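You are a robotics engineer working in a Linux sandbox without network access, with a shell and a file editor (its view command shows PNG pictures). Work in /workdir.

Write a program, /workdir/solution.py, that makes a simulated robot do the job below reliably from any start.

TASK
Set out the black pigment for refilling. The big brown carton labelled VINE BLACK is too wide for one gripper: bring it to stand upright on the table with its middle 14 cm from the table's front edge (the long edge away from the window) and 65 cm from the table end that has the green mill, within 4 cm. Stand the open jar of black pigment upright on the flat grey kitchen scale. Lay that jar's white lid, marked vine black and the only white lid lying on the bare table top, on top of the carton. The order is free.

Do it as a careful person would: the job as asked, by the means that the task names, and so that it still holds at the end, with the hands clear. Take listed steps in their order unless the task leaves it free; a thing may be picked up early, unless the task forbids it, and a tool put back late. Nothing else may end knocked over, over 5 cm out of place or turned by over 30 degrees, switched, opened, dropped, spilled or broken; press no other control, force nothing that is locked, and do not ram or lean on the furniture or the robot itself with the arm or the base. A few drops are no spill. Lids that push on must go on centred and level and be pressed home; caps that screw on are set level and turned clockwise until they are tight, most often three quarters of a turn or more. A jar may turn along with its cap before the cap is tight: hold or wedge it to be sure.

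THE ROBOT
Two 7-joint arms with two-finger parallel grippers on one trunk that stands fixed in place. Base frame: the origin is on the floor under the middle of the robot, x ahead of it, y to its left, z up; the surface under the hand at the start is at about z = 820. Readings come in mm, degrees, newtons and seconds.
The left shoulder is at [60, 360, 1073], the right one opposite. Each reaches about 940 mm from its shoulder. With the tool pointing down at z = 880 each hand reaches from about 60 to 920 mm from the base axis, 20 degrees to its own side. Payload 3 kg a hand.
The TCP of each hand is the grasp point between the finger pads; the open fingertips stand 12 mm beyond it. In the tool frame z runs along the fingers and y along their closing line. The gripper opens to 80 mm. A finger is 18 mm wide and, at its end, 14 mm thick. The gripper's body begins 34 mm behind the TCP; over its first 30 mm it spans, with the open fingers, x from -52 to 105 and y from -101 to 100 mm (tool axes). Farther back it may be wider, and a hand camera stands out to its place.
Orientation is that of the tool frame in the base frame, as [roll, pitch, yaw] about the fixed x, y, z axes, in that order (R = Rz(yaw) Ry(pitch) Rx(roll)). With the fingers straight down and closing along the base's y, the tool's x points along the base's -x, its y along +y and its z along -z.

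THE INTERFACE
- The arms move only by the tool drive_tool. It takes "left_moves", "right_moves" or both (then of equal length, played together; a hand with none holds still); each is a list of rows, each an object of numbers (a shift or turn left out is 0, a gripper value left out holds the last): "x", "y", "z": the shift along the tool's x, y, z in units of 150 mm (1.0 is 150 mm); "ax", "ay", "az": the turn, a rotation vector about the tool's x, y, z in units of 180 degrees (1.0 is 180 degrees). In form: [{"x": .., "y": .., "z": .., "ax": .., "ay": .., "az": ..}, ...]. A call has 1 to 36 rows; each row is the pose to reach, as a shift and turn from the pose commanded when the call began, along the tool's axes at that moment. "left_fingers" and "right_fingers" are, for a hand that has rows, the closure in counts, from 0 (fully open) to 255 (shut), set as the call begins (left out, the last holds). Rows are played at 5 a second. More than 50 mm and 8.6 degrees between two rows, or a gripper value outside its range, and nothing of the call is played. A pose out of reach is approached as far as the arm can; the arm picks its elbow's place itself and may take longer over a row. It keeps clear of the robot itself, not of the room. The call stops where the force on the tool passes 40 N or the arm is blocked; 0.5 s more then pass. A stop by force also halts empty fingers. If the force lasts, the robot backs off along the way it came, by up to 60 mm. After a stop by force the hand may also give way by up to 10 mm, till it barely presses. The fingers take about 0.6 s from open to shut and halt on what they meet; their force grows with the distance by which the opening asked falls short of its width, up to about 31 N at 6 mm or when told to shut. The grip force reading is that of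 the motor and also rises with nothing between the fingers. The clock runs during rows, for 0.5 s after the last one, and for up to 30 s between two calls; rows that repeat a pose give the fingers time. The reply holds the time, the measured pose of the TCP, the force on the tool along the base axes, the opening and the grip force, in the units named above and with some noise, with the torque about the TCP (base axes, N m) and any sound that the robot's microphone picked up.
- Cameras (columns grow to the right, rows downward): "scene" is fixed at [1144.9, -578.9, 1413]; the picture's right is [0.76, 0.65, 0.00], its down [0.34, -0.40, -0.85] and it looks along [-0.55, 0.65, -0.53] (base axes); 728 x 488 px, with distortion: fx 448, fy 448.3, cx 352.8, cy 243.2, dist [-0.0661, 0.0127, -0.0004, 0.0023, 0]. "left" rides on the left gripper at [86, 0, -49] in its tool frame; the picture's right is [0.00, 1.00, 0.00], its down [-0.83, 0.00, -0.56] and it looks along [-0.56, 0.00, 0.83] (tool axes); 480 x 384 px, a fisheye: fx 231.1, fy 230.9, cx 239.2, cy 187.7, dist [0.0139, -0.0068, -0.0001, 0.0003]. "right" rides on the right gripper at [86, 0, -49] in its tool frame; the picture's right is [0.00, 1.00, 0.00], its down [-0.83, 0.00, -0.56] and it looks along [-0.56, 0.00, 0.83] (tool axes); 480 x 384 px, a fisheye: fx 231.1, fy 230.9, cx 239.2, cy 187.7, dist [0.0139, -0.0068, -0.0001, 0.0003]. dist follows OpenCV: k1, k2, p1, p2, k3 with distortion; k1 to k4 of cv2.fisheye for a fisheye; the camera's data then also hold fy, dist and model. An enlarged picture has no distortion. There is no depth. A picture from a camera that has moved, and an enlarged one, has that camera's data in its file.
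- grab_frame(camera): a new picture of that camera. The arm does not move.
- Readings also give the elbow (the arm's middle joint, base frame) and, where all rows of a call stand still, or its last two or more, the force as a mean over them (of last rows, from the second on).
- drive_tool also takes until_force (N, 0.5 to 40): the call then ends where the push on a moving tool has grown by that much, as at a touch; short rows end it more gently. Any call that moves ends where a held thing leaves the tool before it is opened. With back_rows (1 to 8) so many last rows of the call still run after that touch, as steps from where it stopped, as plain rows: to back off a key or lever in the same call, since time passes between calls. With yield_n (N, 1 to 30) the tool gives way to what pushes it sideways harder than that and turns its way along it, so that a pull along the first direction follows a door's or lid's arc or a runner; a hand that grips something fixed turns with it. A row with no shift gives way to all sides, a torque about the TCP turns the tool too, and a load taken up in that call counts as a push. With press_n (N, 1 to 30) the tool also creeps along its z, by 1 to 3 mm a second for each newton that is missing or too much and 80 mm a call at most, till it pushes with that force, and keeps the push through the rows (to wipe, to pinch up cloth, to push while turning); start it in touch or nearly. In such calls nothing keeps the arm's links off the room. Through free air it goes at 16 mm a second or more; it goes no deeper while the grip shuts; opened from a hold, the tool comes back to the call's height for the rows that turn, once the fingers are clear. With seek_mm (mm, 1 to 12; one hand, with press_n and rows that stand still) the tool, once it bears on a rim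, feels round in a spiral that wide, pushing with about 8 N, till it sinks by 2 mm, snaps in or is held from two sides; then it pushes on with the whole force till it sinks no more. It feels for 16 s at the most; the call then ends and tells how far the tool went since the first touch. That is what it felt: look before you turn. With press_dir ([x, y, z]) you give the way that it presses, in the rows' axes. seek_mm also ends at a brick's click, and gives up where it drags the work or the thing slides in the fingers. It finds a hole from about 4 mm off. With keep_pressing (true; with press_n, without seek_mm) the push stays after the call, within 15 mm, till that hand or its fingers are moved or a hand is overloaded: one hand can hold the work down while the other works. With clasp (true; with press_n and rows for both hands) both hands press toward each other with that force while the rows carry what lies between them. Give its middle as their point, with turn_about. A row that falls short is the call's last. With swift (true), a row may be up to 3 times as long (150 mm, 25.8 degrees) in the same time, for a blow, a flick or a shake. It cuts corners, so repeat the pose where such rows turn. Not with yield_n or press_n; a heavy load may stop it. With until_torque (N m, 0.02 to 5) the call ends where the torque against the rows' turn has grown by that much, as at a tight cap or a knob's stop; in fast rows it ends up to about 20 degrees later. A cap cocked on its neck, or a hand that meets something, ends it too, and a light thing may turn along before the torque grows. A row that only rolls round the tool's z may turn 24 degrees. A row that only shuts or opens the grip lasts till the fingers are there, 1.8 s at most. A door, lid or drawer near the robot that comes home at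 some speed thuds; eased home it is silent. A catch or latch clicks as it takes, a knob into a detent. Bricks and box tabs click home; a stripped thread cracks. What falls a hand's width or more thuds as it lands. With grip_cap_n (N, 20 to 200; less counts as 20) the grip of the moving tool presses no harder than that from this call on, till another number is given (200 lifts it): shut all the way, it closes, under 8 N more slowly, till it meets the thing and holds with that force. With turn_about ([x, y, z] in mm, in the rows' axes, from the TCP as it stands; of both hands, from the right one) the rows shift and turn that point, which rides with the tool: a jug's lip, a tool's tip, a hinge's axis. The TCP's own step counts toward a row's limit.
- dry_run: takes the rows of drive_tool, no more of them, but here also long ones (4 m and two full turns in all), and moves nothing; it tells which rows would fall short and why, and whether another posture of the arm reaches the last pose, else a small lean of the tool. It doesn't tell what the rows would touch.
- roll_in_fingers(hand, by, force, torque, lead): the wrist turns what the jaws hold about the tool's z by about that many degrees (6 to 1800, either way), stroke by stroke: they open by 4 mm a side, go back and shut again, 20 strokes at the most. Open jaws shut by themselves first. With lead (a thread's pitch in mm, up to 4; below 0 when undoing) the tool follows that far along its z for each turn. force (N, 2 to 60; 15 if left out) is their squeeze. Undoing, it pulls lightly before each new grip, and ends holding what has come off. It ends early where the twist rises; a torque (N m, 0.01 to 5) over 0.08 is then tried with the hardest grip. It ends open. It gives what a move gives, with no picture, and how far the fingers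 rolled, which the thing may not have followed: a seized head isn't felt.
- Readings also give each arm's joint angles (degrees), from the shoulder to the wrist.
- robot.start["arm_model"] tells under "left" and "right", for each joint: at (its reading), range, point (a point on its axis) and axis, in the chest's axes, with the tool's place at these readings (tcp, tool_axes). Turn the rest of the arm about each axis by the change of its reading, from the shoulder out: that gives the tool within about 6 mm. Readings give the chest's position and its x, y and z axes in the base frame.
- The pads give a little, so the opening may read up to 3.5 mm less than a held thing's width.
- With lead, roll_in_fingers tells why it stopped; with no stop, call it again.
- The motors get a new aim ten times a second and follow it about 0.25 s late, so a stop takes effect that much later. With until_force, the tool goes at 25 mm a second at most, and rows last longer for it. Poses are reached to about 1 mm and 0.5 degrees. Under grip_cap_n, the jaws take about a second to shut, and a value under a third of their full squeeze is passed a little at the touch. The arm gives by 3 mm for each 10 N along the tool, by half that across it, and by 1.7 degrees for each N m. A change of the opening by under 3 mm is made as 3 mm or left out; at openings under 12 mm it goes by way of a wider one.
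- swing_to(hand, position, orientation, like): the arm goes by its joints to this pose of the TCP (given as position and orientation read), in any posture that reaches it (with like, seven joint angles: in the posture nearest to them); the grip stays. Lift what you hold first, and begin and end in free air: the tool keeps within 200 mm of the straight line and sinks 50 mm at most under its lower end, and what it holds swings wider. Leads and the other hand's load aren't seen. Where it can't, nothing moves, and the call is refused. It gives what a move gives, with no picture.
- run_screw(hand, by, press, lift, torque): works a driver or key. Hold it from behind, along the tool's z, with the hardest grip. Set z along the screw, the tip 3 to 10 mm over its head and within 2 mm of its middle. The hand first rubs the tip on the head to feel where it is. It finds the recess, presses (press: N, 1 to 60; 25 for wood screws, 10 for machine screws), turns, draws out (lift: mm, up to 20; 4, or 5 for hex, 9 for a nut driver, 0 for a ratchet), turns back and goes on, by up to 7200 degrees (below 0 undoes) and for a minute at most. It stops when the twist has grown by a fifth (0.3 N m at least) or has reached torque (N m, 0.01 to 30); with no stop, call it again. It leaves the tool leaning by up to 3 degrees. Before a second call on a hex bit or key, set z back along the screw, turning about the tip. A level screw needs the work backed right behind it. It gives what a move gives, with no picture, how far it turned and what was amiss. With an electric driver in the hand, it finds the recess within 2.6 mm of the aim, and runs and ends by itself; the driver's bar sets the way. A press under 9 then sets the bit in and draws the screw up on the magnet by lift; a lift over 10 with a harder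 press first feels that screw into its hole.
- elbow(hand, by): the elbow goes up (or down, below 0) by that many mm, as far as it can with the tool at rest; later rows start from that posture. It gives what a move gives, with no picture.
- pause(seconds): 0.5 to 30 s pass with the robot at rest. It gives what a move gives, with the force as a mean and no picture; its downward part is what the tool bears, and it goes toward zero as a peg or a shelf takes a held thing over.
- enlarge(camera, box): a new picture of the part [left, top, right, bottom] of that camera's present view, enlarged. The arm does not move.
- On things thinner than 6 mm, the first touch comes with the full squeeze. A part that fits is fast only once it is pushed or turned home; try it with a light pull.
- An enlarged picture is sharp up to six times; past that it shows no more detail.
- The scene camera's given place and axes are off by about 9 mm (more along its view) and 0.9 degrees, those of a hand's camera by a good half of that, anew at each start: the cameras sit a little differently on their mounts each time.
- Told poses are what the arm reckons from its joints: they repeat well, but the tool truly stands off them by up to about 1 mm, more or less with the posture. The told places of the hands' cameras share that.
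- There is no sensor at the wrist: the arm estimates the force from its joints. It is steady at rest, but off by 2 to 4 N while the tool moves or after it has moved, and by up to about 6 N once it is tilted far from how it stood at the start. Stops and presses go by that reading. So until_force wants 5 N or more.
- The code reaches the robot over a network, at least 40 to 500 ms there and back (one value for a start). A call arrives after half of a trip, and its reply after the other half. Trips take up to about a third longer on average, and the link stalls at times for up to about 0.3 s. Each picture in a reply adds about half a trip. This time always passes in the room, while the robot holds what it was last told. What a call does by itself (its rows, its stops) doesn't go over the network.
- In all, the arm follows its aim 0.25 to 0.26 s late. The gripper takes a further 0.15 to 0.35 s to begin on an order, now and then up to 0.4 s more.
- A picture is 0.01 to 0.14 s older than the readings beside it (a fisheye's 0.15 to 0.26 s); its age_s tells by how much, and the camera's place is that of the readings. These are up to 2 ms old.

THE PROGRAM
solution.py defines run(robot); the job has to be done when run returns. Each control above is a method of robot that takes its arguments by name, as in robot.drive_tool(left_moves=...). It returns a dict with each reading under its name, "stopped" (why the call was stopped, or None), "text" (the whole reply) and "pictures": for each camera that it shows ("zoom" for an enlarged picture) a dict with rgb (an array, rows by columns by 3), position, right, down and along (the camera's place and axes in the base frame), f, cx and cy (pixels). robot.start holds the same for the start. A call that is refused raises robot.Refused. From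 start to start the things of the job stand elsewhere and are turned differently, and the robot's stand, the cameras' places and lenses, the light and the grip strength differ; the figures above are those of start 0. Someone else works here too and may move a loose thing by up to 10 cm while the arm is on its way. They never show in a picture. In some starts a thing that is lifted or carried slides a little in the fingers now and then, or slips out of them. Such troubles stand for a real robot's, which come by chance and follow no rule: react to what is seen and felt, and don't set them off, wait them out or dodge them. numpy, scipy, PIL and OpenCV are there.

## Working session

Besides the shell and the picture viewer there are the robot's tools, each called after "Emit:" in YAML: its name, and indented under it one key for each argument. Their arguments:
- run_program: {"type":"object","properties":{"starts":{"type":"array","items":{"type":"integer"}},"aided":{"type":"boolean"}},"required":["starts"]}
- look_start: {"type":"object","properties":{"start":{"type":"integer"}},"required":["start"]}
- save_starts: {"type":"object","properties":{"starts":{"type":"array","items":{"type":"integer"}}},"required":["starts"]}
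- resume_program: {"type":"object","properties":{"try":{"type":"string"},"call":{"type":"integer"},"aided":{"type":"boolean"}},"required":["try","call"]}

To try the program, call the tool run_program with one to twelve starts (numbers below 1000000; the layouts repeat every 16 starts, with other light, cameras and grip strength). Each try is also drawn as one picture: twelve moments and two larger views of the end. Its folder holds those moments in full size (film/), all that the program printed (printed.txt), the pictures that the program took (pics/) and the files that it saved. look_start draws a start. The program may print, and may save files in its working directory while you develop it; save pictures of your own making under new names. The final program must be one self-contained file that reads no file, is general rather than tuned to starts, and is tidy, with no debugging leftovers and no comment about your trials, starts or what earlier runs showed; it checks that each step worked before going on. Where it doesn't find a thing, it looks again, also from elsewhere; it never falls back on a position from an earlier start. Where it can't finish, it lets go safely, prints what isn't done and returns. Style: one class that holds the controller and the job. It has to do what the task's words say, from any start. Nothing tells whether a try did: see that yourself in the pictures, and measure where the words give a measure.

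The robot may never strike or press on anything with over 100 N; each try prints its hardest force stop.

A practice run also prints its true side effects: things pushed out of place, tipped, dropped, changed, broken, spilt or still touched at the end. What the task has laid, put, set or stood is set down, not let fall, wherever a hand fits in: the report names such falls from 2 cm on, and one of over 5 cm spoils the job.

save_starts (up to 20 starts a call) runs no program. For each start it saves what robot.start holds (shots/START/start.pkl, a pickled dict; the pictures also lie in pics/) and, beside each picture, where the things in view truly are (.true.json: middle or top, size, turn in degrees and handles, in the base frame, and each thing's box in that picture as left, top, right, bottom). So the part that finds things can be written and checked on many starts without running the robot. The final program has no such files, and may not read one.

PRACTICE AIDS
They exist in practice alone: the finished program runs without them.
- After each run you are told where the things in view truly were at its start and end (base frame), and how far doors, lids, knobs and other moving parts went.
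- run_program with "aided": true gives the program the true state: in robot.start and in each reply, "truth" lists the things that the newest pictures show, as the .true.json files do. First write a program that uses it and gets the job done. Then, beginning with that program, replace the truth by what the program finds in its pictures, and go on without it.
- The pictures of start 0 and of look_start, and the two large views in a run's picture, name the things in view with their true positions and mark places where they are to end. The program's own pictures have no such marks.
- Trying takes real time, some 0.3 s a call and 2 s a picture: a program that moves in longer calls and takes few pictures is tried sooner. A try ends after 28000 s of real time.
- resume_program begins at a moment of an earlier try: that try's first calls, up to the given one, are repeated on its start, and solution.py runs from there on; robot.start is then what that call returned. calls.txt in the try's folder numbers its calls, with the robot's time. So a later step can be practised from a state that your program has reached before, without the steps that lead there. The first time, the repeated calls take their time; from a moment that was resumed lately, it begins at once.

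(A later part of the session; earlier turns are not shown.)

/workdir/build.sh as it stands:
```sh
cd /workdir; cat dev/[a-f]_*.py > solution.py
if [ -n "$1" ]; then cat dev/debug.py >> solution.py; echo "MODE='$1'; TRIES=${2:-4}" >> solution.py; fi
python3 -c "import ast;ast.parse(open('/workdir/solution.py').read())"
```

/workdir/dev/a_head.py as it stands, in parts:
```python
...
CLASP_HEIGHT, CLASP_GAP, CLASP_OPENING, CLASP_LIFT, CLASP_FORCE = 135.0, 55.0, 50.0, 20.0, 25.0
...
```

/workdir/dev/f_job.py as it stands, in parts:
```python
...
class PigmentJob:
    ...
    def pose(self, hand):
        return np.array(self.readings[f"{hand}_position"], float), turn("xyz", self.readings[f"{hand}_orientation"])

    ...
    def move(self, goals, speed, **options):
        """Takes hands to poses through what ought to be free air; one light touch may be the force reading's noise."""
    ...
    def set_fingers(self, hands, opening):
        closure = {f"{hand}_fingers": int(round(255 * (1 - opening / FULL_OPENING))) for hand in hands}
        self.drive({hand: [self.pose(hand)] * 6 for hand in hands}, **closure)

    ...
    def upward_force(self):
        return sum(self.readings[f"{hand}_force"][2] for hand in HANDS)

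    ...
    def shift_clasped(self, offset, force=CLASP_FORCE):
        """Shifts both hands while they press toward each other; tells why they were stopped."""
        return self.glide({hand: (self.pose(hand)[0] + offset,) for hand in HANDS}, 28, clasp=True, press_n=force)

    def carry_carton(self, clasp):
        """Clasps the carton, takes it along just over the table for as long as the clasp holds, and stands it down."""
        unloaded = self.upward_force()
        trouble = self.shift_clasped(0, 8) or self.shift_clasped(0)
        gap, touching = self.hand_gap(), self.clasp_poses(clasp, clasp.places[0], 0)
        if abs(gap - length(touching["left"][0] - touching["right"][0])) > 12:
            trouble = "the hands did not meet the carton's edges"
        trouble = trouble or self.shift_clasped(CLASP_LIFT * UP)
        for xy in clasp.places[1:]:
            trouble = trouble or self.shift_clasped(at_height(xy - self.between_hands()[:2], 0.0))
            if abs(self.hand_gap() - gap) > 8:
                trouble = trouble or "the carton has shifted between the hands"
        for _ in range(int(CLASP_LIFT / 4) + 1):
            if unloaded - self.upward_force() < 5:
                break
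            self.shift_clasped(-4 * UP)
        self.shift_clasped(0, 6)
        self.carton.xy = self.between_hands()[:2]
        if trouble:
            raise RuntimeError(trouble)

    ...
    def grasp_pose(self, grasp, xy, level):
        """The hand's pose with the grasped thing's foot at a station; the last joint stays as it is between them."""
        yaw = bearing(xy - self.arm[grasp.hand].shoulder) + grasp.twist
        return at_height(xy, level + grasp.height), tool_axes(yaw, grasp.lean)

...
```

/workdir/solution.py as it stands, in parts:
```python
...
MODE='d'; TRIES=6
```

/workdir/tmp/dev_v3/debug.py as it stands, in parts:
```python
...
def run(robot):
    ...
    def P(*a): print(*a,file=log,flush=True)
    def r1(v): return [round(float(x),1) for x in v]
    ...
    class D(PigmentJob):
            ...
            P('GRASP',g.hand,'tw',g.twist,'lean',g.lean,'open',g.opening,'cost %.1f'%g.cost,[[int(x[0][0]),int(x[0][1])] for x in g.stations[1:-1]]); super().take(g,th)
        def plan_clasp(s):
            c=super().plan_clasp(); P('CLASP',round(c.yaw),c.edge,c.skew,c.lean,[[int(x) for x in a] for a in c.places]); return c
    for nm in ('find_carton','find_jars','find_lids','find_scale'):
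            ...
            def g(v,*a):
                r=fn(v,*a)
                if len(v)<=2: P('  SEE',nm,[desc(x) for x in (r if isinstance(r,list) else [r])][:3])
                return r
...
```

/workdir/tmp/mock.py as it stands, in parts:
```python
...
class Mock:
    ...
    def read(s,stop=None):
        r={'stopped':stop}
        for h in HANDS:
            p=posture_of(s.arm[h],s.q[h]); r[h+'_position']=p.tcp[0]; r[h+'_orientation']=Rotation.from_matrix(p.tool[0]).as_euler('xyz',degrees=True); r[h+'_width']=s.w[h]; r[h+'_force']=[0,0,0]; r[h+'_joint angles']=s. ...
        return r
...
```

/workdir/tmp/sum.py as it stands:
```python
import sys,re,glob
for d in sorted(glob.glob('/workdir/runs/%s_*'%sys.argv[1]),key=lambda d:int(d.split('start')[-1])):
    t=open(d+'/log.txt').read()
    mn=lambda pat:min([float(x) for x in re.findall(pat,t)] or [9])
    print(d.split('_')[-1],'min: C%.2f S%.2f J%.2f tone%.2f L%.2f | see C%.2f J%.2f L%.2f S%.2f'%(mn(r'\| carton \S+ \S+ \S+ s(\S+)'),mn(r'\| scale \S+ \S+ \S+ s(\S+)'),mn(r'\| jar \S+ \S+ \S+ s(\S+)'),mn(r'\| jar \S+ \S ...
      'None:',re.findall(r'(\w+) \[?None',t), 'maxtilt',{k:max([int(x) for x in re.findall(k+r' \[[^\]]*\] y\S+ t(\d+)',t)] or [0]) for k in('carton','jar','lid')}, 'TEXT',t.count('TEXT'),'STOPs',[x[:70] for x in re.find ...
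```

Emit:
run_program:
  starts: [37,40,41,43,44,48,49,50,51,52,53,56]
  aided: true

```text
start 37: the program ran to its end; ended at 335 s after 158 calls; force stops 0; side effects: none; picture: runs/016_start37/film.png
truly, at the start (base frame, mm): stock carton middle [553.0, 85.0, 915.0], turned -12.0 degrees; table front top [455.0, 250.0, 820.0], turned -90.0 degrees; pigment jar middle [733.0, 421.0, 843.0], turned -128.0 degrees; kitchen scale pan top [733.0, -171.0, 838.0], turned -93.0 degrees; jar lid middle [700.0, 10.0, 825.0], turned -90.0 degrees; kitchen scale tare button middle [626.0, -220.0, 839.0], slid to -0.0 (shut 0.0, open 2.0); kitchen scale middle [715.0, -170.0, 829.0], turned -93.0 degrees; teaspoon middle [710.0, -315.0, 827.0], turned 2.0 degrees; mortar middle [700.0, -450.0, 865.0], turned -90.0 degrees; pigment jar middle [660.0, 213.0, 843.0], turned 85.0 degrees; pigment jar middle [694.0, 260.0, 843.0], turned -70.0 degrees; pigment jar middle [702.0, 321.0, 843.0], turned -170.0 degrees; mill crank middle [826.0, -610.0, 1049.0], turned to 0.0 degrees (shut 0.0, open 360.0); pigment jar middle [698.0, 171.0, 843.0], turned 170.0 degrees
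truly, at the end (base frame, mm): stock carton middle [470.0, -99.0, 915.0], turned -12.0 degrees; table front top [455.0, 250.0, 820.0], turned -90.0 degrees; pigment jar middle [735.0, -171.0, 861.0], turned -174.0 degrees; kitchen scale pan top [733.0, -171.0, 838.0], turned -93.0 degrees; jar lid middle [469.0, -99.0, 1015.0], turned -110.0 degrees; pigment jar middle [698.0, 171.0, 843.0], turned 170.0 degrees; pigment jar middle [738.0, 132.0, 843.0], turned -50.0 degrees; pigment jar middle [660.0, 213.0, 843.0], turned 85.0 degrees; pigment jar middle [730.0, 217.0, 843.0], turned -110.0 degrees; pigment jar middle [771.0, 178.0, 843.0], turned -70.0 degrees; pigment jar middle [694.0, 260.0, 843.0], turned -70.0 degrees; pigment jar middle [802.0, 132.0, 843.0], turned 10.0 degrees; pigment jar middle [785.0, 233.0, 843.0], turned -150.0 degrees; pigment jar middle [747.0, 278.0, 843.0], turned -80.0 degrees; pigment jar middle [828.0, 181.0, 843.0], turned 150.0 degrees; pigment jar middle [702.0, 321.0, 843.0], turned -170.0 degrees
truly, parts that move: kitchen scale tare button slides from 0 (shut) to 2 (open) mm: -0 at the start, -0 to -0 on the way, -0 at the end; mill crank turns from 0 (shut) to 360 (open) degrees: 0 at the start, 0 to 0 on the way, 0 at the end
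Done.

start 40: the program ran to its end; ended at 363 s after 156 calls; force stops 0; side effects: none; picture: runs/016_start40/film.png
truly, at the start (base frame, mm): stock carton middle [490.0, 82.0, 915.0], turned 12.0 degrees; table front top [455.0, 250.0, 820.0], turned -90.0 degrees; pigment jar middle [688.0, 426.0, 843.0], turned 7.0 degrees; kitchen scale pan top [733.0, -171.0, 838.0], turned -93.0 degrees; jar lid middle [700.0, 10.0, 825.0], turned -90.0 degrees; kitchen scale tare button middle [626.0, -220.0, 839.0], slid to -0.0 (shut 0.0, open 2.0); kitchen scale middle [715.0, -170.0, 829.0], turned -93.0 degrees; teaspoon middle [710.0, -315.0, 827.0], turned 2.0 degrees; mortar middle [700.0, -450.0, 865.0], turned -90.0 degrees; pigment jar middle [660.0, 213.0, 843.0], turned 85.0 degrees; pigment jar middle [694.0, 260.0, 843.0], turned -70.0 degrees; pigment jar middle [698.0, 171.0, 843.0], turned 170.0 degrees; pigment jar middle [702.0, 321.0, 843.0], turned -170.0 degrees; pigment jar middle [730.0, 217.0, 843.0], turned -110.0 degrees; mill crank middle [826.0, -610.0, 1049.0], turned to 0.0 degrees (shut 0.0, open 360.0); pigment jar middle [747.0, 278.0, 843.0], turned -80.0 degrees
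truly, at the end (base frame, mm): stock carton middle [468.0, -97.0, 915.0], turned 13.0 degrees; table front top [455.0, 250.0, 820.0], turned -90.0 degrees; pigment jar middle [737.0, -171.0, 861.0], turned -40.0 degrees; kitchen scale pan top [733.0, -171.0, 838.0], turned -93.0 degrees; jar lid middle [467.0, -96.0, 1015.0], turned -88.0 degrees; pigment jar middle [698.0, 171.0, 843.0], turned 170.0 degrees; pigment jar middle [738.0, 132.0, 843.0], turned -50.0 degrees; pigment jar middle [660.0, 213.0, 843.0], turned 85.0 degrees; pigment jar middle [730.0, 217.0, 843.0], turned -110.0 degrees; pigment jar middle [771.0, 178.0, 843.0], turned -70.0 degrees; pigment jar middle [694.0, 260.0, 843.0], turned -70.0 degrees; pigment jar middle [802.0, 132.0, 843.0], turned 10.0 degrees; pigment jar middle [785.0, 233.0, 843.0], turned -150.0 degrees; pigment jar middle [747.0, 278.0, 843.0], turned -80.0 degrees; pigment jar middle [828.0, 181.0, 843.0], turned 150.0 degrees; pigment jar middle [702.0, 321.0, 843.0], turned -170.0 degrees
truly, parts that move: kitchen scale tare button slides from 0 (shut) to 2 (open) mm: -0 at the start, -0 to -0 on the way, -0 at the end; mill crank turns from 0 (shut) to 360 (open) degrees: 0 at the start, 0 to 0 on the way, 0 at the end
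Done.

start 41: the program ran to its end; ended at 323 s after 168 calls; force stops 0; side effects: none; picture: runs/016_start41/film.png
truly, at the start (base frame, mm): stock carton middle [606.0, 67.0, 915.0], turned 177.0 degrees; table front top [555.0, 250.0, 820.0], turned -90.0 degrees; pigment jar middle [784.0, 467.0, 843.0], turned -42.0 degrees; kitchen scale pan top [833.0, -171.0, 838.0], turned -93.0 degrees; jar lid middle [800.0, 10.0, 825.0], turned -90.0 degrees; kitchen scale tare button middle [726.0, -221.0, 839.0], slid to -0.0 (shut 0.0, open 2.0); kitchen scale middle [815.0, -170.0, 829.0], turned -93.0 degrees
truly, at the end (base frame, mm): stock carton middle [567.0, -102.0, 915.0], turned 176.0 degrees; table front top [555.0, 250.0, 820.0], turned -90.0 degrees; pigment jar middle [836.0, -171.0, 861.0], turned -99.0 degrees; kitchen scale pan top [833.0, -171.0, 838.0], turned -93.0 degrees; jar lid middle [567.0, -102.0, 1015.0], turned -106.0 degrees; pigment jar middle [760.0, 213.0, 843.0], turned 85.0 degrees; pigment jar middle [798.0, 171.0, 843.0], turned 170.0 degrees; pigment jar middle [838.0, 132.0, 843.0], turned -50.0 degrees; pigment jar middle [794.0, 260.0, 843.0], turned -70.0 degrees; pigment jar middle [830.0, 217.0, 843.0], turned -110.0 degrees; pigment jar middle [871.0, 178.0, 843.0], turned -70.0 degrees; pigment jar middle [802.0, 321.0, 843.0], turned -170.0 degrees; pigment jar middle [847.0, 278.0, 843.0], turned -80.0 degrees; pigment jar middle [902.0, 131.0, 843.0], turned 10.0 degrees; pigment jar middle [885.0, 233.0, 843.0], turned -150.0 degrees; pigment jar middle [928.0, 181.0, 843.0], turned 150.0 degrees
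truly, parts that move: kitchen scale tare button slides from 0 (shut) to 2 (open) mm: -0 at the start, -0 to -0 on the way, -0 at the end
Done.

start 43: the program ran to its end; ended at 382 s after 186 calls; force stops 1, the hardest at 40 N; side effects: none; picture: runs/016_start43/film.png
truly, at the start (base frame, mm): stock carton middle [589.0, 308.0, 915.0], turned 103.0 degrees; table front top [555.0, 300.0, 820.0], turned -90.0 degrees; pigment jar middle [770.0, 464.0, 843.0], turned -16.0 degrees; kitchen scale pan top [833.0, -121.0, 838.0], turned -93.0 degrees; jar lid middle [800.0, 60.0, 825.0], turned -90.0 degrees
truly, at the end (base frame, mm): stock carton middle [571.0, -41.0, 915.0], turned 112.0 degrees; table front top [555.0, 300.0, 820.0], turned -90.0 degrees; pigment jar middle [832.0, -120.0, 861.0], turned -74.0 degrees; kitchen scale pan top [833.0, -121.0, 838.0], turned -93.0 degrees; jar lid middle [571.0, -40.0, 1015.0], turned -107.0 degrees; pigment jar middle [798.0, 221.0, 843.0], turned 170.0 degrees; pigment jar middle [760.0, 263.0, 843.0], turned 85.0 degrees; pigment jar middle [838.0, 182.0, 843.0], turned -50.0 degrees; pigment jar middle [830.0, 267.0, 843.0], turned -110.0 degrees; pigment jar middle [794.0, 310.0, 843.0], turned -70.0 degrees; pigment jar middle [871.0, 228.0, 843.0], turned -70.0 degrees; pigment jar middle [902.0, 182.0, 843.0], turned 10.0 degrees; pigment jar middle [885.0, 283.0, 843.0], turned -150.0 degrees; pigment jar middle [847.0, 328.0, 843.0], turned -80.0 degrees; pigment jar middle [802.0, 371.0, 843.0], turned -170.0 degrees; pigment jar middle [928.0, 231.0, 843.0], turned 150.0 degrees
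truly, parts that move: mill crank turns from 0 (shut) to 360 (open) degrees: 0 at the start, 0 to 0 on the way, 0 at the end; kitchen scale tare button slides from 0 (shut) to 2 (open) mm: -0 at the start, -0 to -0 on the way, -0 at the end
Setback with the carton at its place: stopped in row 4 (right hand): the force on the tool passed its limit at 40 N (the readings are from after the stop); the commanded pose is now the measured one
Done.

start 44: the program ran to its end; ended at 342 s after 158 calls; force stops 0; side effects: none; picture: runs/016_start44/film.png
truly, at the start (base frame, mm): stock carton middle [606.0, 87.0, 915.0], turned 123.0 degrees; table front top [505.0, 300.0, 820.0], turned -90.0 degrees; pigment jar middle [681.0, 462.0, 843.0], turned 93.0 degrees; kitchen scale pan top [783.0, -121.0, 838.0], turned -93.0 degrees; jar lid middle [750.0, 60.0, 825.0], turned -90.0 degrees; kitchen scale tare button middle [676.0, -171.0, 839.0], slid to -0.0 (shut 0.0, open 2.0); pigment jar middle [710.0, 263.0, 843.0], turned 85.0 degrees; mortar middle [750.0, -400.0, 865.0], turned -90.0 degrees; teaspoon middle [760.0, -265.0, 827.0], turned 2.0 degrees; kitchen scale middle [765.0, -120.0, 829.0], turned -93.0 degrees; pigment jar middle [744.0, 310.0, 843.0], turned -70.0 degrees; pigment jar middle [748.0, 221.0, 843.0], turned 170.0 degrees; pigment jar middle [752.0, 371.0, 843.0], turned -170.0 degrees; pigment jar middle [780.0, 267.0, 843.0], turned -110.0 degrees; pigment jar middle [797.0, 328.0, 843.0], turned -80.0 degrees; mill crank middle [876.0, -560.0, 1049.0], turned to 0.0 degrees (shut 0.0, open 360.0)
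truly, at the end (base frame, mm): stock carton middle [517.0, -41.0, 915.0], turned 127.0 degrees; table front top [505.0, 300.0, 820.0], turned -90.0 degrees; pigment jar middle [779.0, -123.0, 861.0], turned 46.0 degrees; kitchen scale pan top [783.0, -121.0, 838.0], turned -93.0 degrees; jar lid middle [516.0, -40.0, 1015.0], turned -108.0 degrees; pigment jar middle [748.0, 221.0, 843.0], turned 170.0 degrees; pigment jar middle [788.0, 182.0, 843.0], turned -50.0 degrees; pigment jar middle [710.0, 263.0, 843.0], turned 85.0 degrees; pigment jar middle [780.0, 267.0, 843.0], turned -110.0 degrees; pigment jar middle [821.0, 228.0, 843.0], turned -70.0 degrees; pigment jar middle [744.0, 310.0, 843.0], turned -70.0 degrees; pigment jar middle [852.0, 181.0, 843.0], turned 10.0 degrees; pigment jar middle [835.0, 283.0, 843.0], turned -150.0 degrees; pigment jar middle [878.0, 231.0, 843.0], turned 150.0 degrees; pigment jar middle [797.0, 328.0, 843.0], turned -80.0 degrees; pigment jar middle [752.0, 371.0, 843.0], turned -170.0 degrees
truly, parts that move: kitchen scale tare button slides from 0 (shut) to 2 (open) mm: -0 at the start, -0 to -0 on the way, -0 at the end; mill crank turns from 0 (shut) to 360 (open) degrees: 0 at the start, 0 to 0 on the way, 0 at the end
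Done.

start 48: the program ran to its end; ended at 344 s after 158 calls; force stops 0; side effects: none; picture: runs/016_start48/film.png
truly, at the start (base frame, mm): stock carton middle [607.0, -27.0, 915.0], turned -132.0 degrees; table front top [555.0, 250.0, 820.0], turned -90.0 degrees; pigment jar middle [767.0, 429.0, 843.0], turned 137.0 degrees; kitchen scale pan top [833.0, -171.0, 838.0], turned -93.0 degrees; jar lid middle [800.0, 10.0, 825.0], turned -90.0 degrees; kitchen scale tare button middle [726.0, -221.0, 839.0], slid to -0.0 (shut 0.0, open 2.0); kitchen scale middle [815.0, -170.0, 829.0], turned -93.0 degrees; mortar middle [800.0, -450.0, 865.0], turned -90.0 degrees; teaspoon middle [810.0, -315.0, 827.0], turned 2.0 degrees
truly, at the end (base frame, mm): stock carton middle [568.0, -102.0, 915.0], turned -132.0 degrees; table front top [555.0, 250.0, 820.0], turned -90.0 degrees; pigment jar middle [835.0, -170.0, 861.0], turned 85.0 degrees; kitchen scale pan top [833.0, -171.0, 838.0], turned -93.0 degrees; jar lid middle [568.0, -101.0, 1015.0], turned -106.0 degrees; pigment jar middle [760.0, 213.0, 843.0], turned 85.0 degrees; pigment jar middle [798.0, 171.0, 843.0], turned 170.0 degrees; pigment jar middle [838.0, 132.0, 843.0], turned -50.0 degrees; pigment jar middle [794.0, 260.0, 843.0], turned -70.0 degrees; pigment jar middle [830.0, 217.0, 843.0], turned -110.0 degrees; pigment jar middle [871.0, 178.0, 843.0], turned -70.0 degrees; pigment jar middle [802.0, 321.0, 843.0], turned -170.0 degrees; pigment jar middle [847.0, 278.0, 843.0], turned -80.0 degrees; pigment jar middle [902.0, 131.0, 843.0], turned 10.0 degrees; pigment jar middle [885.0, 233.0, 843.0], turned -150.0 degrees; pigment jar middle [928.0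, 181.0, 843.0], turned 150.0 degrees
truly, parts that move: kitchen scale tare button slides from 0 (shut) to 2 (open) mm: -0 at the start, -0 to -0 on the way, -0 at the end; paper drawer slides from 0 (shut) to 360 (open) mm: 0 at the start, 0 to 0 on the way, 0 at the end
Done.

start 49: the program ran to its end; ended at 317 s after 160 calls; force stops 0; side effects: none; picture: runs/016_start49/film.png
truly, at the start (base frame, mm): stock carton middle [546.0, 235.0, 915.0], turned 29.0 degrees; table front top [505.0, 200.0, 820.0], turned -90.0 degrees; pigment jar middle [701.0, 248.0, 843.0], turned -35.0 degrees; kitchen scale pan top [783.0, -221.0, 838.0], turned -93.0 degrees; jar lid middle [750.0, -40.0, 825.0], turned -90.0 degrees; kitchen scale tare button middle [676.0, -271.0, 839.0], slid to -0.0 (shut 0.0, open 2.0); kitchen scale middle [765.0, -220.0, 829.0], turned -93.0 degrees
truly, at the end (base frame, mm): stock carton middle [509.0, -146.0, 915.0], turned 35.0 degrees; table front top [505.0, 200.0, 820.0], turned -90.0 degrees; pigment jar middle [786.0, -220.0, 861.0], turned -79.0 degrees; kitchen scale pan top [783.0, -221.0, 838.0], turned -93.0 degrees; jar lid middle [509.0, -147.0, 1015.0], turned -90.0 degrees; pigment jar middle [710.0, 163.0, 843.0], turned 85.0 degrees; pigment jar middle [748.0, 121.0, 843.0], turned 170.0 degrees; pigment jar middle [744.0, 210.0, 843.0], turned -70.0 degrees; pigment jar middle [780.0, 167.0, 843.0], turned -110.0 degrees; pigment jar middle [788.0, 82.0, 843.0], turned -50.0 degrees; pigment jar middle [821.0, 128.0, 843.0], turned -70.0 degrees; pigment jar middle [797.0, 228.0, 843.0], turned -80.0 degrees; pigment jar middle [752.0, 271.0, 843.0], turned -170.0 degrees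; pigment jar middle [835.0, 183.0, 843.0], turned -150.0 degrees; pigment jar middle [852.0, 81.0, 843.0], turned 10.0 degrees; pigment jar middle [808.0, 286.0, 843.0], turned 170.0 degrees
truly, parts that move: kitchen scale tare button slides from 0 (shut) to 2 (open) mm: -0 at the start, -0 to -0 on the way, -0 at the end; mill crank turns from 0 (shut) to 360 (open) degrees: 0 at the start, 0 to 0 on the way, 0 at the end
Done.

start 50: the program ran to its end; ended at 315 s after 156 calls; force stops 0; side effects: none; picture: runs/016_start50/film.png
truly, at the start (base frame, mm): stock carton middle [555.0, 122.0, 915.0], turned -125.0 degrees; table front top [505.0, 250.0, 820.0], turned -90.0 degrees; pigment jar middle [729.0, 465.0, 843.0], turned 18.0 degrees; kitchen scale pan top [783.0, -171.0, 838.0], turned -93.0 degrees; jar lid middle [750.0, 10.0, 825.0], turned -90.0 degrees; kitchen scale tare button middle [676.0, -221.0, 839.0], slid to -0.0 (shut 0.0, open 2.0); kitchen scale middle [765.0, -170.0, 829.0], turned -93.0 degrees; teaspoon middle [760.0, -315.0, 827.0], turned 2.0 degrees; pigment jar middle [710.0, 213.0, 843.0], turned 85.0 degrees
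truly, at the end (base frame, mm): stock carton middle [512.0, -108.0, 915.0], turned -122.0 degrees; table front top [505.0, 250.0, 820.0], turned -90.0 degrees; pigment jar middle [786.0, -173.0, 861.0], turned -30.0 degrees; kitchen scale pan top [783.0, -171.0, 838.0], turned -93.0 degrees; jar lid middle [513.0, -109.0, 1015.0], turned -109.0 degrees; pigment jar middle [748.0, 171.0, 843.0], turned 170.0 degrees; pigment jar middle [710.0, 213.0, 843.0], turned 85.0 degrees; pigment jar middle [788.0, 132.0, 843.0], turned -50.0 degrees; pigment jar middle [780.0, 217.0, 843.0], turned -110.0 degrees; pigment jar middle [744.0, 260.0, 843.0], turned -70.0 degrees; pigment jar middle [821.0, 178.0, 843.0], turned -70.0 degrees; pigment jar middle [852.0, 131.0, 843.0], turned 10.0 degrees; pigment jar middle [797.0, 278.0, 843.0], turned -80.0 degrees; pigment jar middle [835.0, 233.0, 843.0], turned -150.0 degrees; pigment jar middle [752.0, 321.0, 843.0], turned -170.0 degrees; pigment jar middle [878.0, 181.0, 843.0], turned 150.0 degrees
truly, parts that move: kitchen scale tare button slides from 0 (shut) to 2 (open) mm: -0 at the start, -0 to -0 on the way, -0 at the end; mill crank turns from 0 (shut) to 360 (open) degrees: 0 at the start, 0 to 0 on the way, 0 at the end
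Done.

start 51: the program ran to its end; ended at 334 s after 157 calls; force stops 0; side effects: none; picture: runs/016_start51/film.png
truly, at the start (base frame, mm): stock carton middle [580.0, 195.0, 915.0], turned 170.0 degrees; pigment jar middle [741.0, 458.0, 843.0], turned -163.0 degrees; kitchen scale pan top [833.0, -171.0, 838.0], turned -93.0 degrees; jar lid middle [800.0, 10.0, 825.0], turned -90.0 degrees; kitchen scale tare button middle [726.0, -221.0, 839.0], slid to -0.0 (shut 0.0, open 2.0)
truly, at the end (base frame, mm): stock carton middle [562.0, -99.0, 915.0], turned 172.0 degrees; table front top [555.0, 250.0, 820.0], turned -90.0 degrees; pigment jar middle [837.0, -169.0, 861.0], turned 145.0 degrees; kitchen scale pan top [833.0, -171.0, 838.0], turned -93.0 degrees; jar lid middle [562.0, -98.0, 1015.0], turned -108.0 degrees; pigment jar middle [760.0, 213.0, 843.0], turned 85.0 degrees; pigment jar middle [798.0, 171.0, 843.0], turned 170.0 degrees; pigment jar middle [838.0, 132.0, 843.0], turned -50.0 degrees; pigment jar middle [794.0, 260.0, 843.0], turned -70.0 degrees; pigment jar middle [830.0, 217.0, 843.0], turned -110.0 degrees; pigment jar middle [871.0, 178.0, 843.0], turned -70.0 degrees; pigment jar middle [802.0, 321.0, 843.0], turned -170.0 degrees; pigment jar middle [847.0, 278.0, 843.0], turned -80.0 degrees; pigment jar middle [902.0, 131.0, 843.0], turned 10.0 degrees; pigment jar middle [885.0, 233.0, 843.0], turned -150.0 degrees; pigment jar middle [928.0, 181.0, 843.0], turned 150.0 degrees
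truly, parts that move: kitchen scale tare button slides from 0 (shut) to 2 (open) mm: -0 at the start, -0 to -0 on the way, -0 at the end
Done.

start 52: the program ran to its end; ended at 345 s after 159 calls; force stops 0; side effects: none; picture: runs/016_start52/film.png
truly, at the start (base frame, mm): stock carton middle [520.0, 218.0, 915.0], turned -91.0 degrees; pigment jar middle [877.0, 426.0, 843.0], turned 104.0 degrees; kitchen scale pan top [783.0, -171.0, 838.0], turned -93.0 degrees; jar lid middle [750.0, 10.0, 825.0], turned -90.0 degrees; kitchen scale tare button middle [676.0, -221.0, 839.0], slid to -0.0 (shut 0.0, open 2.0); pigment jar middle [710.0, 213.0, 843.0], turned 85.0 degrees; kitchen scale middle [765.0, -170.0, 829.0], turned -93.0 degrees; pigment jar middle [744.0, 260.0, 843.0], turned -70.0 degrees; pigment jar middle [752.0, 321.0, 843.0], turned -170.0 degrees; pigment jar middle [748.0, 171.0, 843.0], turned 170.0 degrees; teaspoon middle [760.0, -315.0, 827.0], turned 2.0 degrees; mortar middle [750.0, -450.0, 865.0], turned -90.0 degrees; pigment jar middle [780.0, 217.0, 843.0], turned -110.0 degrees; pigment jar middle [797.0, 278.0, 843.0], turned -80.0 degrees
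truly, at the end (base frame, mm): stock carton middle [515.0, -99.0, 915.0], turned -90.0 degrees; table front top [505.0, 250.0, 820.0], turned -90.0 degrees; pigment jar middle [786.0, -171.0, 861.0], turned 56.0 degrees; kitchen scale pan top [783.0, -171.0, 838.0], turned -93.0 degrees; jar lid middle [514.0, -101.0, 1015.0], turned -108.0 degrees; pigment jar middle [748.0, 171.0, 843.0], turned 170.0 degrees; pigment jar middle [710.0, 213.0, 843.0], turned 85.0 degrees; pigment jar middle [788.0, 132.0, 843.0], turned -50.0 degrees; pigment jar middle [780.0, 217.0, 843.0], turned -110.0 degrees; pigment jar middle [744.0, 260.0, 843.0], turned -70.0 degrees; pigment jar middle [821.0, 178.0, 843.0], turned -70.0 degrees; pigment jar middle [852.0, 131.0, 843.0], turned 10.0 degrees; pigment jar middle [797.0, 278.0, 843.0], turned -80.0 degrees; pigment jar middle [835.0, 233.0, 843.0], turned -150.0 degrees; pigment jar middle [752.0, 321.0, 843.0], turned -170.0 degrees; pigment jar middle [878.0, 181.0, 843.0], turned 150.0 degrees
truly, parts that move: kitchen scale tare button slides from 0 (shut) to 2 (open) mm: -0 at the start, -0 to -0 on the way, -0 at the end; mill crank turns from 0 (shut) to 360 (open) degrees: 0 at the start, 0 to 0 on the way, 0 at the end
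Done.

start 53: the program ran to its end; ended at 311 s after 157 calls; force stops 0; side effects: none; picture: runs/016_start53/film.png
truly, at the start (base frame, mm): stock carton middle [553.0, 85.0, 915.0], turned -12.0 degrees; table front top [455.0, 250.0, 820.0], turned -90.0 degrees; pigment jar middle [733.0, 421.0, 843.0], turned -128.0 degrees; kitchen scale pan top [733.0, -171.0, 838.0], turned -93.0 degrees; jar lid middle [700.0, 10.0, 825.0], turned -90.0 degrees; kitchen scale tare button middle [626.0, -221.0, 839.0], slid to -0.0 (shut 0.0, open 2.0); kitchen scale middle [715.0, -170.0, 829.0], turned -93.0 degrees; teaspoon middle [710.0, -315.0, 827.0], turned 2.0 degrees; pigment jar middle [660.0, 213.0, 843.0], turned 85.0 degrees; pigment jar middle [694.0, 260.0, 843.0], turned -70.0 degrees; mortar middle [700.0, -450.0, 865.0], turned -90.0 degrees; pigment jar middle [698.0, 171.0, 843.0], turned 170.0 degrees; pigment jar middle [702.0, 321.0, 843.0], turned -170.0 degrees; porcelain dish middle [920.0, -110.0, 837.0], turned -90.0 degrees; pigment jar middle [730.0, 217.0, 843.0], turned -110.0 degrees; porcelain dish middle [930.0, -210.0, 837.0], turned -90.0 degrees
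truly, at the end (base frame, mm): stock carton middle [470.0, -100.0, 915.0], turned -12.0 degrees; table front top [455.0, 250.0, 820.0], turned -90.0 degrees; pigment jar middle [737.0, -173.0, 861.0], turned -175.0 degrees; kitchen scale pan top [733.0, -171.0, 838.0], turned -93.0 degrees; jar lid middle [473.0, -109.0, 1015.0], turned -110.0 degrees; pigment jar middle [698.0, 171.0, 843.0], turned 170.0 degrees; pigment jar middle [738.0, 132.0, 843.0], turned -50.0 degrees; pigment jar middle [660.0, 213.0, 843.0], turned 85.0 degrees; pigment jar middle [730.0, 217.0, 843.0], turned -110.0 degrees; pigment jar middle [771.0, 178.0, 843.0], turned -70.0 degrees; pigment jar middle [694.0, 260.0, 843.0], turned -70.0 degrees; pigment jar middle [802.0, 131.0, 843.0], turned 10.0 degrees; pigment jar middle [785.0, 233.0, 843.0], turned -150.0 degrees; pigment jar middle [747.0, 278.0, 843.0], turned -80.0 degrees; pigment jar middle [828.0, 181.0, 843.0], turned 150.0 degrees; pigment jar middle [702.0, 321.0, 843.0], turned -170.0 degrees
truly, parts that move: kitchen scale tare button slides from 0 (shut) to 2 (open) mm: -0 at the start, -0 to -0 on the way, -0 at the end; mill crank turns from 0 (shut) to 360 (open) degrees: 0 at the start, 0 to 0 on the way, 0 at the end
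Done.

start 56: the program ran to its end; ended at 310 s after 156 calls; force stops 0; side effects: none; picture: runs/016_start56/film.png
truly, at the start (base frame, mm): stock carton middle [490.0, 82.0, 915.0], turned 12.0 degrees; table front top [455.0, 250.0, 820.0], turned -90.0 degrees; pigment jar middle [688.0, 426.0, 843.0], turned 7.0 degrees; kitchen scale pan top [733.0, -171.0, 838.0], turned -93.0 degrees; jar lid middle [700.0, 10.0, 825.0], turned -90.0 degrees; kitchen scale tare button middle [626.0, -221.0, 839.0], slid to -0.0 (shut 0.0, open 2.0); kitchen scale middle [715.0, -170.0, 829.0], turned -93.0 degrees; teaspoon middle [710.0, -315.0, 827.0], turned 2.0 degrees; mortar middle [700.0, -450.0, 865.0], turned -90.0 degrees; pigment jar middle [660.0, 213.0, 843.0], turned 85.0 degrees; pigment jar middle [694.0, 260.0, 843.0], turned -70.0 degrees; pigment jar middle [702.0, 321.0, 843.0], turned -170.0 degrees; pigment jar middle [698.0, 171.0, 843.0], turned 170.0 degrees; pigment jar middle [730.0, 217.0, 843.0], turned -110.0 degrees; pigment jar middle [747.0, 278.0, 843.0], turned -80.0 degrees; pigment jar middle [758.0, 336.0, 843.0], turned 170.0 degrees
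truly, at the end (base frame, mm): stock carton middle [469.0, -100.0, 915.0], turned 13.0 degrees; table front top [455.0, 250.0, 820.0], turned -90.0 degrees; pigment jar middle [736.0, -171.0, 861.0], turned -40.0 degrees; kitchen scale pan top [733.0, -171.0, 838.0], turned -93.0 degrees; jar lid middle [469.0, -101.0, 1015.0], turned -88.0 degrees; pigment jar middle [698.0, 171.0, 843.0], turned 170.0 degrees; pigment jar middle [738.0, 132.0, 843.0], turned -50.0 degrees; pigment jar middle [660.0, 213.0, 843.0], turned 85.0 degrees; pigment jar middle [730.0, 217.0, 843.0], turned -110.0 degrees; pigment jar middle [771.0, 178.0, 843.0], turned -70.0 degrees; pigment jar middle [694.0, 260.0, 843.0], turned -70.0 degrees; pigment jar middle [802.0, 131.0, 843.0], turned 10.0 degrees; pigment jar middle [785.0, 233.0, 843.0], turned -150.0 degrees; pigment jar middle [747.0, 278.0, 843.0], turned -80.0 degrees; pigment jar middle [828.0, 181.0, 843.0], turned 150.0 degrees; pigment jar middle [702.0, 321.0, 843.0], turned -170.0 degrees
truly, parts that move: kitchen scale tare button slides from 0 (shut) to 2 (open) mm: -0 at the start, -0 to -0 on the way, -0 at the end; mill crank turns from 0 (shut) to 360 (open) degrees: 0 at the start, 0 to 0 on the way, 0 at the end
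Done.
```

```bash
cd /workdir; python3 tmp/sum.py 016 | cut -c1-260; grep -B12 -A14 "40 N" runs/016_start43/log.txt | cut -c1-230 | head -40; grep -h -A4 "press_n=6 " runs/016_start{44,49}/log.txt | cut -c1-200
```

```text
start37 min: C0.93 S0.86 J1.03 tone1.06 L0.62 | see C0.81 J1.11 L0.41 S0.86 None: [] maxtilt {'carton': 1, 'jar': 1, 'lid': 1} TEXT 0 STOPs []
start40 min: C0.93 S0.90 J1.06 tone1.03 L0.76 | see C0.85 J1.16 L0.99 S0.85 None: [] maxtilt {'carton': 3, 'jar': 1, 'lid': 1} TEXT 0 STOPs []
start41 min: C0.94 S0.83 J0.90 tone1.09 L0.54 | see C0.86 J1.12 L0.73 S0.78 None: [] maxtilt {'carton': 1, 'jar': 1, 'lid': 1} TEXT 0 STOPs []
start43 min: C0.96 S0.90 J1.12 tone1.12 L0.72 | see C0.84 J1.14 L0.81 S0.88 None: [] maxtilt {'carton': 4, 'jar': 0, 'lid': 1} TEXT 0 STOPs ['the force on the tool passed its limit at 40 N (the readings are from ']
start44 min: C0.96 S0.76 J0.94 tone1.10 L0.68 | see C0.82 J1.12 L0.57 S0.93 None: [] maxtilt {'carton': 1, 'jar': 1, 'lid': 0} TEXT 0 STOPs ['the held thing left the tool carton [517, -41, 915] y127 t0']
start48 min: C0.96 S0.82 J1.07 tone1.16 L0.57 | see C0.84 J1.13 L0.73 S0.89 None: [] maxtilt {'carton': 2, 'jar': 0, 'lid': 1} TEXT 0 STOPs []
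start49 min: C0.93 S0.89 J0.86 tone1.23 L0.81 | see C0.88 J1.21 L0.82 S0.90 None: [] maxtilt {'carton': 4, 'jar': 1, 'lid': 0} TEXT 0 STOPs []
start50 min: C0.96 S0.89 J0.91 tone1.05 L0.55 | see C0.81 J1.09 L0.88 S0.86 None: [] maxtilt {'carton': 3, 'jar': 1, 'lid': 0} TEXT 0 STOPs []
start51 min: C0.96 S0.89 J0.87 tone1.08 L0.66 | see C0.88 J1.06 L0.92 S0.90 None: [] maxtilt {'carton': 1, 'jar': 0, 'lid': 0} TEXT 0 STOPs []
start52 min: C0.95 S0.89 J0.90 tone1.04 L0.65 | see C0.84 J1.08 L0.56 S0.91 None: [] maxtilt {'carton': 2, 'jar': 1, 'lid': 1} TEXT 0 STOPs []
start53 min: C0.90 S0.87 J0.97 tone1.04 L0.62 | see C0.86 J1.29 L0.41 S0.84 None: [] maxtilt {'carton': 1, 'jar': 0, 'lid': 1} TEXT 0 STOPs []
start56 min: C0.92 S0.90 J0.90 tone1.13 L0.66 | see C0.87 J1.13 L0.93 S0.88 None: [] maxtilt {'carton': 3, 'jar': 1, 'lid': 0} TEXT 0 STOPs []
  #22 t37 swing R [529.7, -124.6, 1210.0] dq [-2, 0, 2, 0, 0, 0, 0] 
STOCK 12 goal [571.4, -42.4] | carton [589.4, 308.0] z819 s0.98 y-77.7 | scale [814.6, -122.7] z819 s0.91 y-2.8 | jar [770.4, 464.0] z819 s1.12 tone-1.12 | lid [800.6, 60.0] z819 s0.77 | others 23 8.6s
CLASP -78 135 16 76 [[589, 308], [583, 191], [577, 74], [571, -42]]
  #26 t54 swing L [638.9, 425.8, 1109.2] dq [0, 0, -1, 0, 0, 0, 0] 
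  #27 t58 swing R [539.2, 190.9, 1109.2] dq [2, 0, -2, 0, 0, 0, 0] 
  #28 dry every row is in reach
  SEE find_carton ['[590.0, 308.7] z819 s0.94 y-77.7']
  #32 t67 n21 l_force=10 L[639.6, 426.3, 954.1] F[-4, 0, 4] w80.1 R[540.4, 191.5, 954.0] F[1, 3, 0] w80.1 
  SEE find_carton ['[589.3, 308.0] z819 s0.96 y-77.2']
  #36 t71 n6 fingers=96 fingers=96 L[639.6, 426.3, 954.2] F[-4, 0, 4] w50.0 R[540.4, 191.5, 954.1] F[1, 3, 0] w50.0 
  #37 t74 n11 l_force=8 L[614.7, 387.9, 954.3] F[-4, 2, 4] w50.0 R[563.8, 227.9, 953.8] F[1, 2, -1] w50.0 
  #38 t76 n6 clasp=True press_n=8 L[611.4, 379.9, 954.7] F[-1, 10, 2] w50.0 R[568.0, 236.7, 954.3] F[-1, -6, 0] w50.0 
  #39 t77 n6 clasp=True press_n=25.0 L[609.2, 379.1, 955.0] F[-3, 1, 3] w50.0 R[572.3, 237.6, 954.2] F[0, 0, -1] w50.8 STOP stopped in row 4 (right hand): the force on the tool passed its limit at 40 N (the readings are from after
  #40 t79 n6 clasp=True press_n=6 L[608.7, 379.1, 955.2] F[-3, 6, 3] w50.4 R[572.9, 238.0, 953.8] F[-3, -6, 1] w51.1  carton [591, 308, 915] y106 t0
  #41 t83 n15  L[640.5, 423.3, 954.7] F[-4, -2, 4] w50.0 R[541.6, 194.3, 954.3] F[2, 4, 0] w52.8 
  #42 t85 n6 fingers=0 fingers=0 L[640.5, 423.3, 954.7] F[-4, -2, 4] w80.1 R[541.7, 194.3, 954.3] F[2, 3, 0] w80.1 
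  #43 t88 n11  L[640.6, 423.5, 1109.1] F[-5, 0, 1] w80.1 R[541.4, 194.0, 1108.8] F[1, 3, -1] w80.1 
PRINT Setback with the carton at its place: stopped in row 4 (right hand): the force on the tool passed its limit at 40 N (the readings are from after the stop); the commanded pose is now the measured one
  #44 t92 swing L [730.2, 369.6, 1113.8] dq [-2, 0, 2, 0, -1, 0, 0] 
  #45 t97 swing R [720.4, -170.3, 1119.9] dq [-1, 0, 1, 0, -1, 0, 0] 
  #49 t100 swing L [659.9, 128.6, 1139.9] dq [-1, 0, 2, 0, -1, 0, 0] 
  #50 t103 swing R [529.6, -124.8, 1209.1] dq [-3, 0, 3, 0, 0, 0, 0] 
STOCK 4 goal [571.4, -42.4] | carton [591.4, 308.6] z819 s0.96 y-73.5 | scale [815.3, -122.7] z819 s0.90 y-2.8 | jar [770.4, 463.5] z819 s1.30 tone-1.18 | lid [800.7, 60.2] z819 s0.79 | others 22 4.5s
CLASP -73 135 24 76 [[591, 308], [584, 191], [578, 74], [571, -42]]
  #54 t112 swing L [628.3, 432.3, 1109.7] dq [0, 0, 0, 0, 0, 0, 0] 
  #55 t116 swing R [554.1, 185.0, 1109.1] dq [0, 0, 1, 0, 0, 0, 0] 
  #56 dry every row is in reach
  SEE find_carton ['[591.4, 308.6] z819 s0.95 y-73.5']
  #60 t125 n21 l_force=10 L[627.7, 431.9, 954.1] F[-4, 0, 4] w80.1 R[554.4, 185.0, 953.6] F[2, 2, 0] w80.1 
  SEE find_carton ['[591.4, 308.5] z819 s0.94 y-74.0']
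  #64 t129 n6 fingers=96 fingers=96 L[627.7, 431.9, 954.3] F[-4, 0, 4] w50.0 R[554.3, 185.0, 953.7] F[2, 2, 0] w50.0 
  #65 t132 n11 l_force=8 L[606.9, 392.4, 954.0] F[-2, 1, 4] w50.0 R[575.4, 224.0, 954.8] F[2, 2, 0] w50.0 
  #48 t109 n6 clasp=True press_n=6 L[508.2, 29.4, 955.0] F[-10, 5, -1] w51.7 R[527.7, -113.4, 955.4] F[12, -7, 7] w51.7  carton [518, -42, 915] y129 t0
  #49 t111 n15  L[512.0, 34.9, 956.3] F[-3, -3, 1] w50.2 R[522.2, -117.1, 953.1] F[2, 1, 2] w50.2 STOP stopped in row 4 (right hand): the held thing left the tool carton [517, -41, 915] y127 t0
  #50 t114 n14  L[521.4, 85.9, 955.3] F[-1, -4, 0] w50.2 R[513.9, -169.5, 955.1] F[0, 2, 2] w49.8 
  #51 t117 n6 fingers=0 fingers=0 L[521.5, 85.9, 955.3] F[-1, -4, 0] w80.2 R[514.0, -169.5, 955.1] F[0, 2, 2] w79.8 
  #52 t120 n11  L[521.1, 85.8, 1110.2] F[-2, -2, -1] w80.2 R[514.3, -169.8, 1110.7] F[1, 1, 1] w79.8 
--
  #48 t105 n6 clasp=True press_n=6 L[525.4, -80.0, 965.9] F[6, 8, -1] w51.2 R[494.9, -216.6, 957.9] F[-2, -3, 6] w50.5  carton [510, -147, 916] y35 t1
  #49 t109 n15  L[543.6, -33.1, 967.0] F[1, -1, 4] w50.0 R[475.2, -268.0, 958.6] F[2, 0, 5] w50.0  carton [509, -146, 915] y35 t0
  #50 t111 n6 fingers=0 fingers=0 L[543.6, -33.1, 967.1] F[1, -1, 4] w80.0 R[475.2, -267.9, 958.6] F[2, 0, 5] w80.0 
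  #51 t114 n11  L[542.6, -33.4, 1110.3] F[2, 1, 2] w80.0 R[475.7, -268.6, 1109.6] F[0, -2, 5] w80.0 
  #52 t118 swing L [729.9, 370.1, 1114.8] dq [-2, 0, 2, 0, -1, 0, 1] 
```

```bash
cd /workdir && python3 - <<'EOF'
def sub(f,a,b):
    t=open(f).read(); assert t.count(a)==1,(f,a,t.count(a)); open(f,'w').write(t.replace(a,b))
F='dev/f_job.py'
sub(F,'''        unloaded = self.upward_force()
        trouble = self.shift_clasped(0, 8) or self.shift_clasped(0)
''','''        unloaded, trouble = self.upward_force(), None
        for force in (8, 14, 20, CLASP_FORCE):
            trouble = trouble or self.shift_clasped(0, force)
''')
sub('dev/debug.py','''        def plan_clasp(s):
''','''        dropped=set()
        def carry(s,g,th,st):
            key='lid' if th is s.lid else 'jar'+g.hand
            if MODE=='drop' and key not in s.dropped and key!='jarleft' and len(st)>1:
                s.dropped.add(key); rng=np.random.default_rng(int(abs(s.table_z)*1e6)%99991)
                k=int(rng.integers(1,len(st))); f=rng.uniform(.1,.9); super().carry(g,th,st[:k])
                s.move({g.hand:s.grasp_pose(g,st[k-1][0]*(1-f)+st[k][0]*f,st[k-1][1]*(1-f)+st[k][1]*f)},90)
                P('INJECTED DROP',key,r1(s.pose(g.hand)[0])); s.set_fingers([g.hand],62); s.set_fingers([g.hand],0); raise RuntimeError('injected drop')
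            super().carry(g,th,st)
        def plan_clasp(s):
''')
EOF
bash build.sh drop 6
```

```text
(no output)
```

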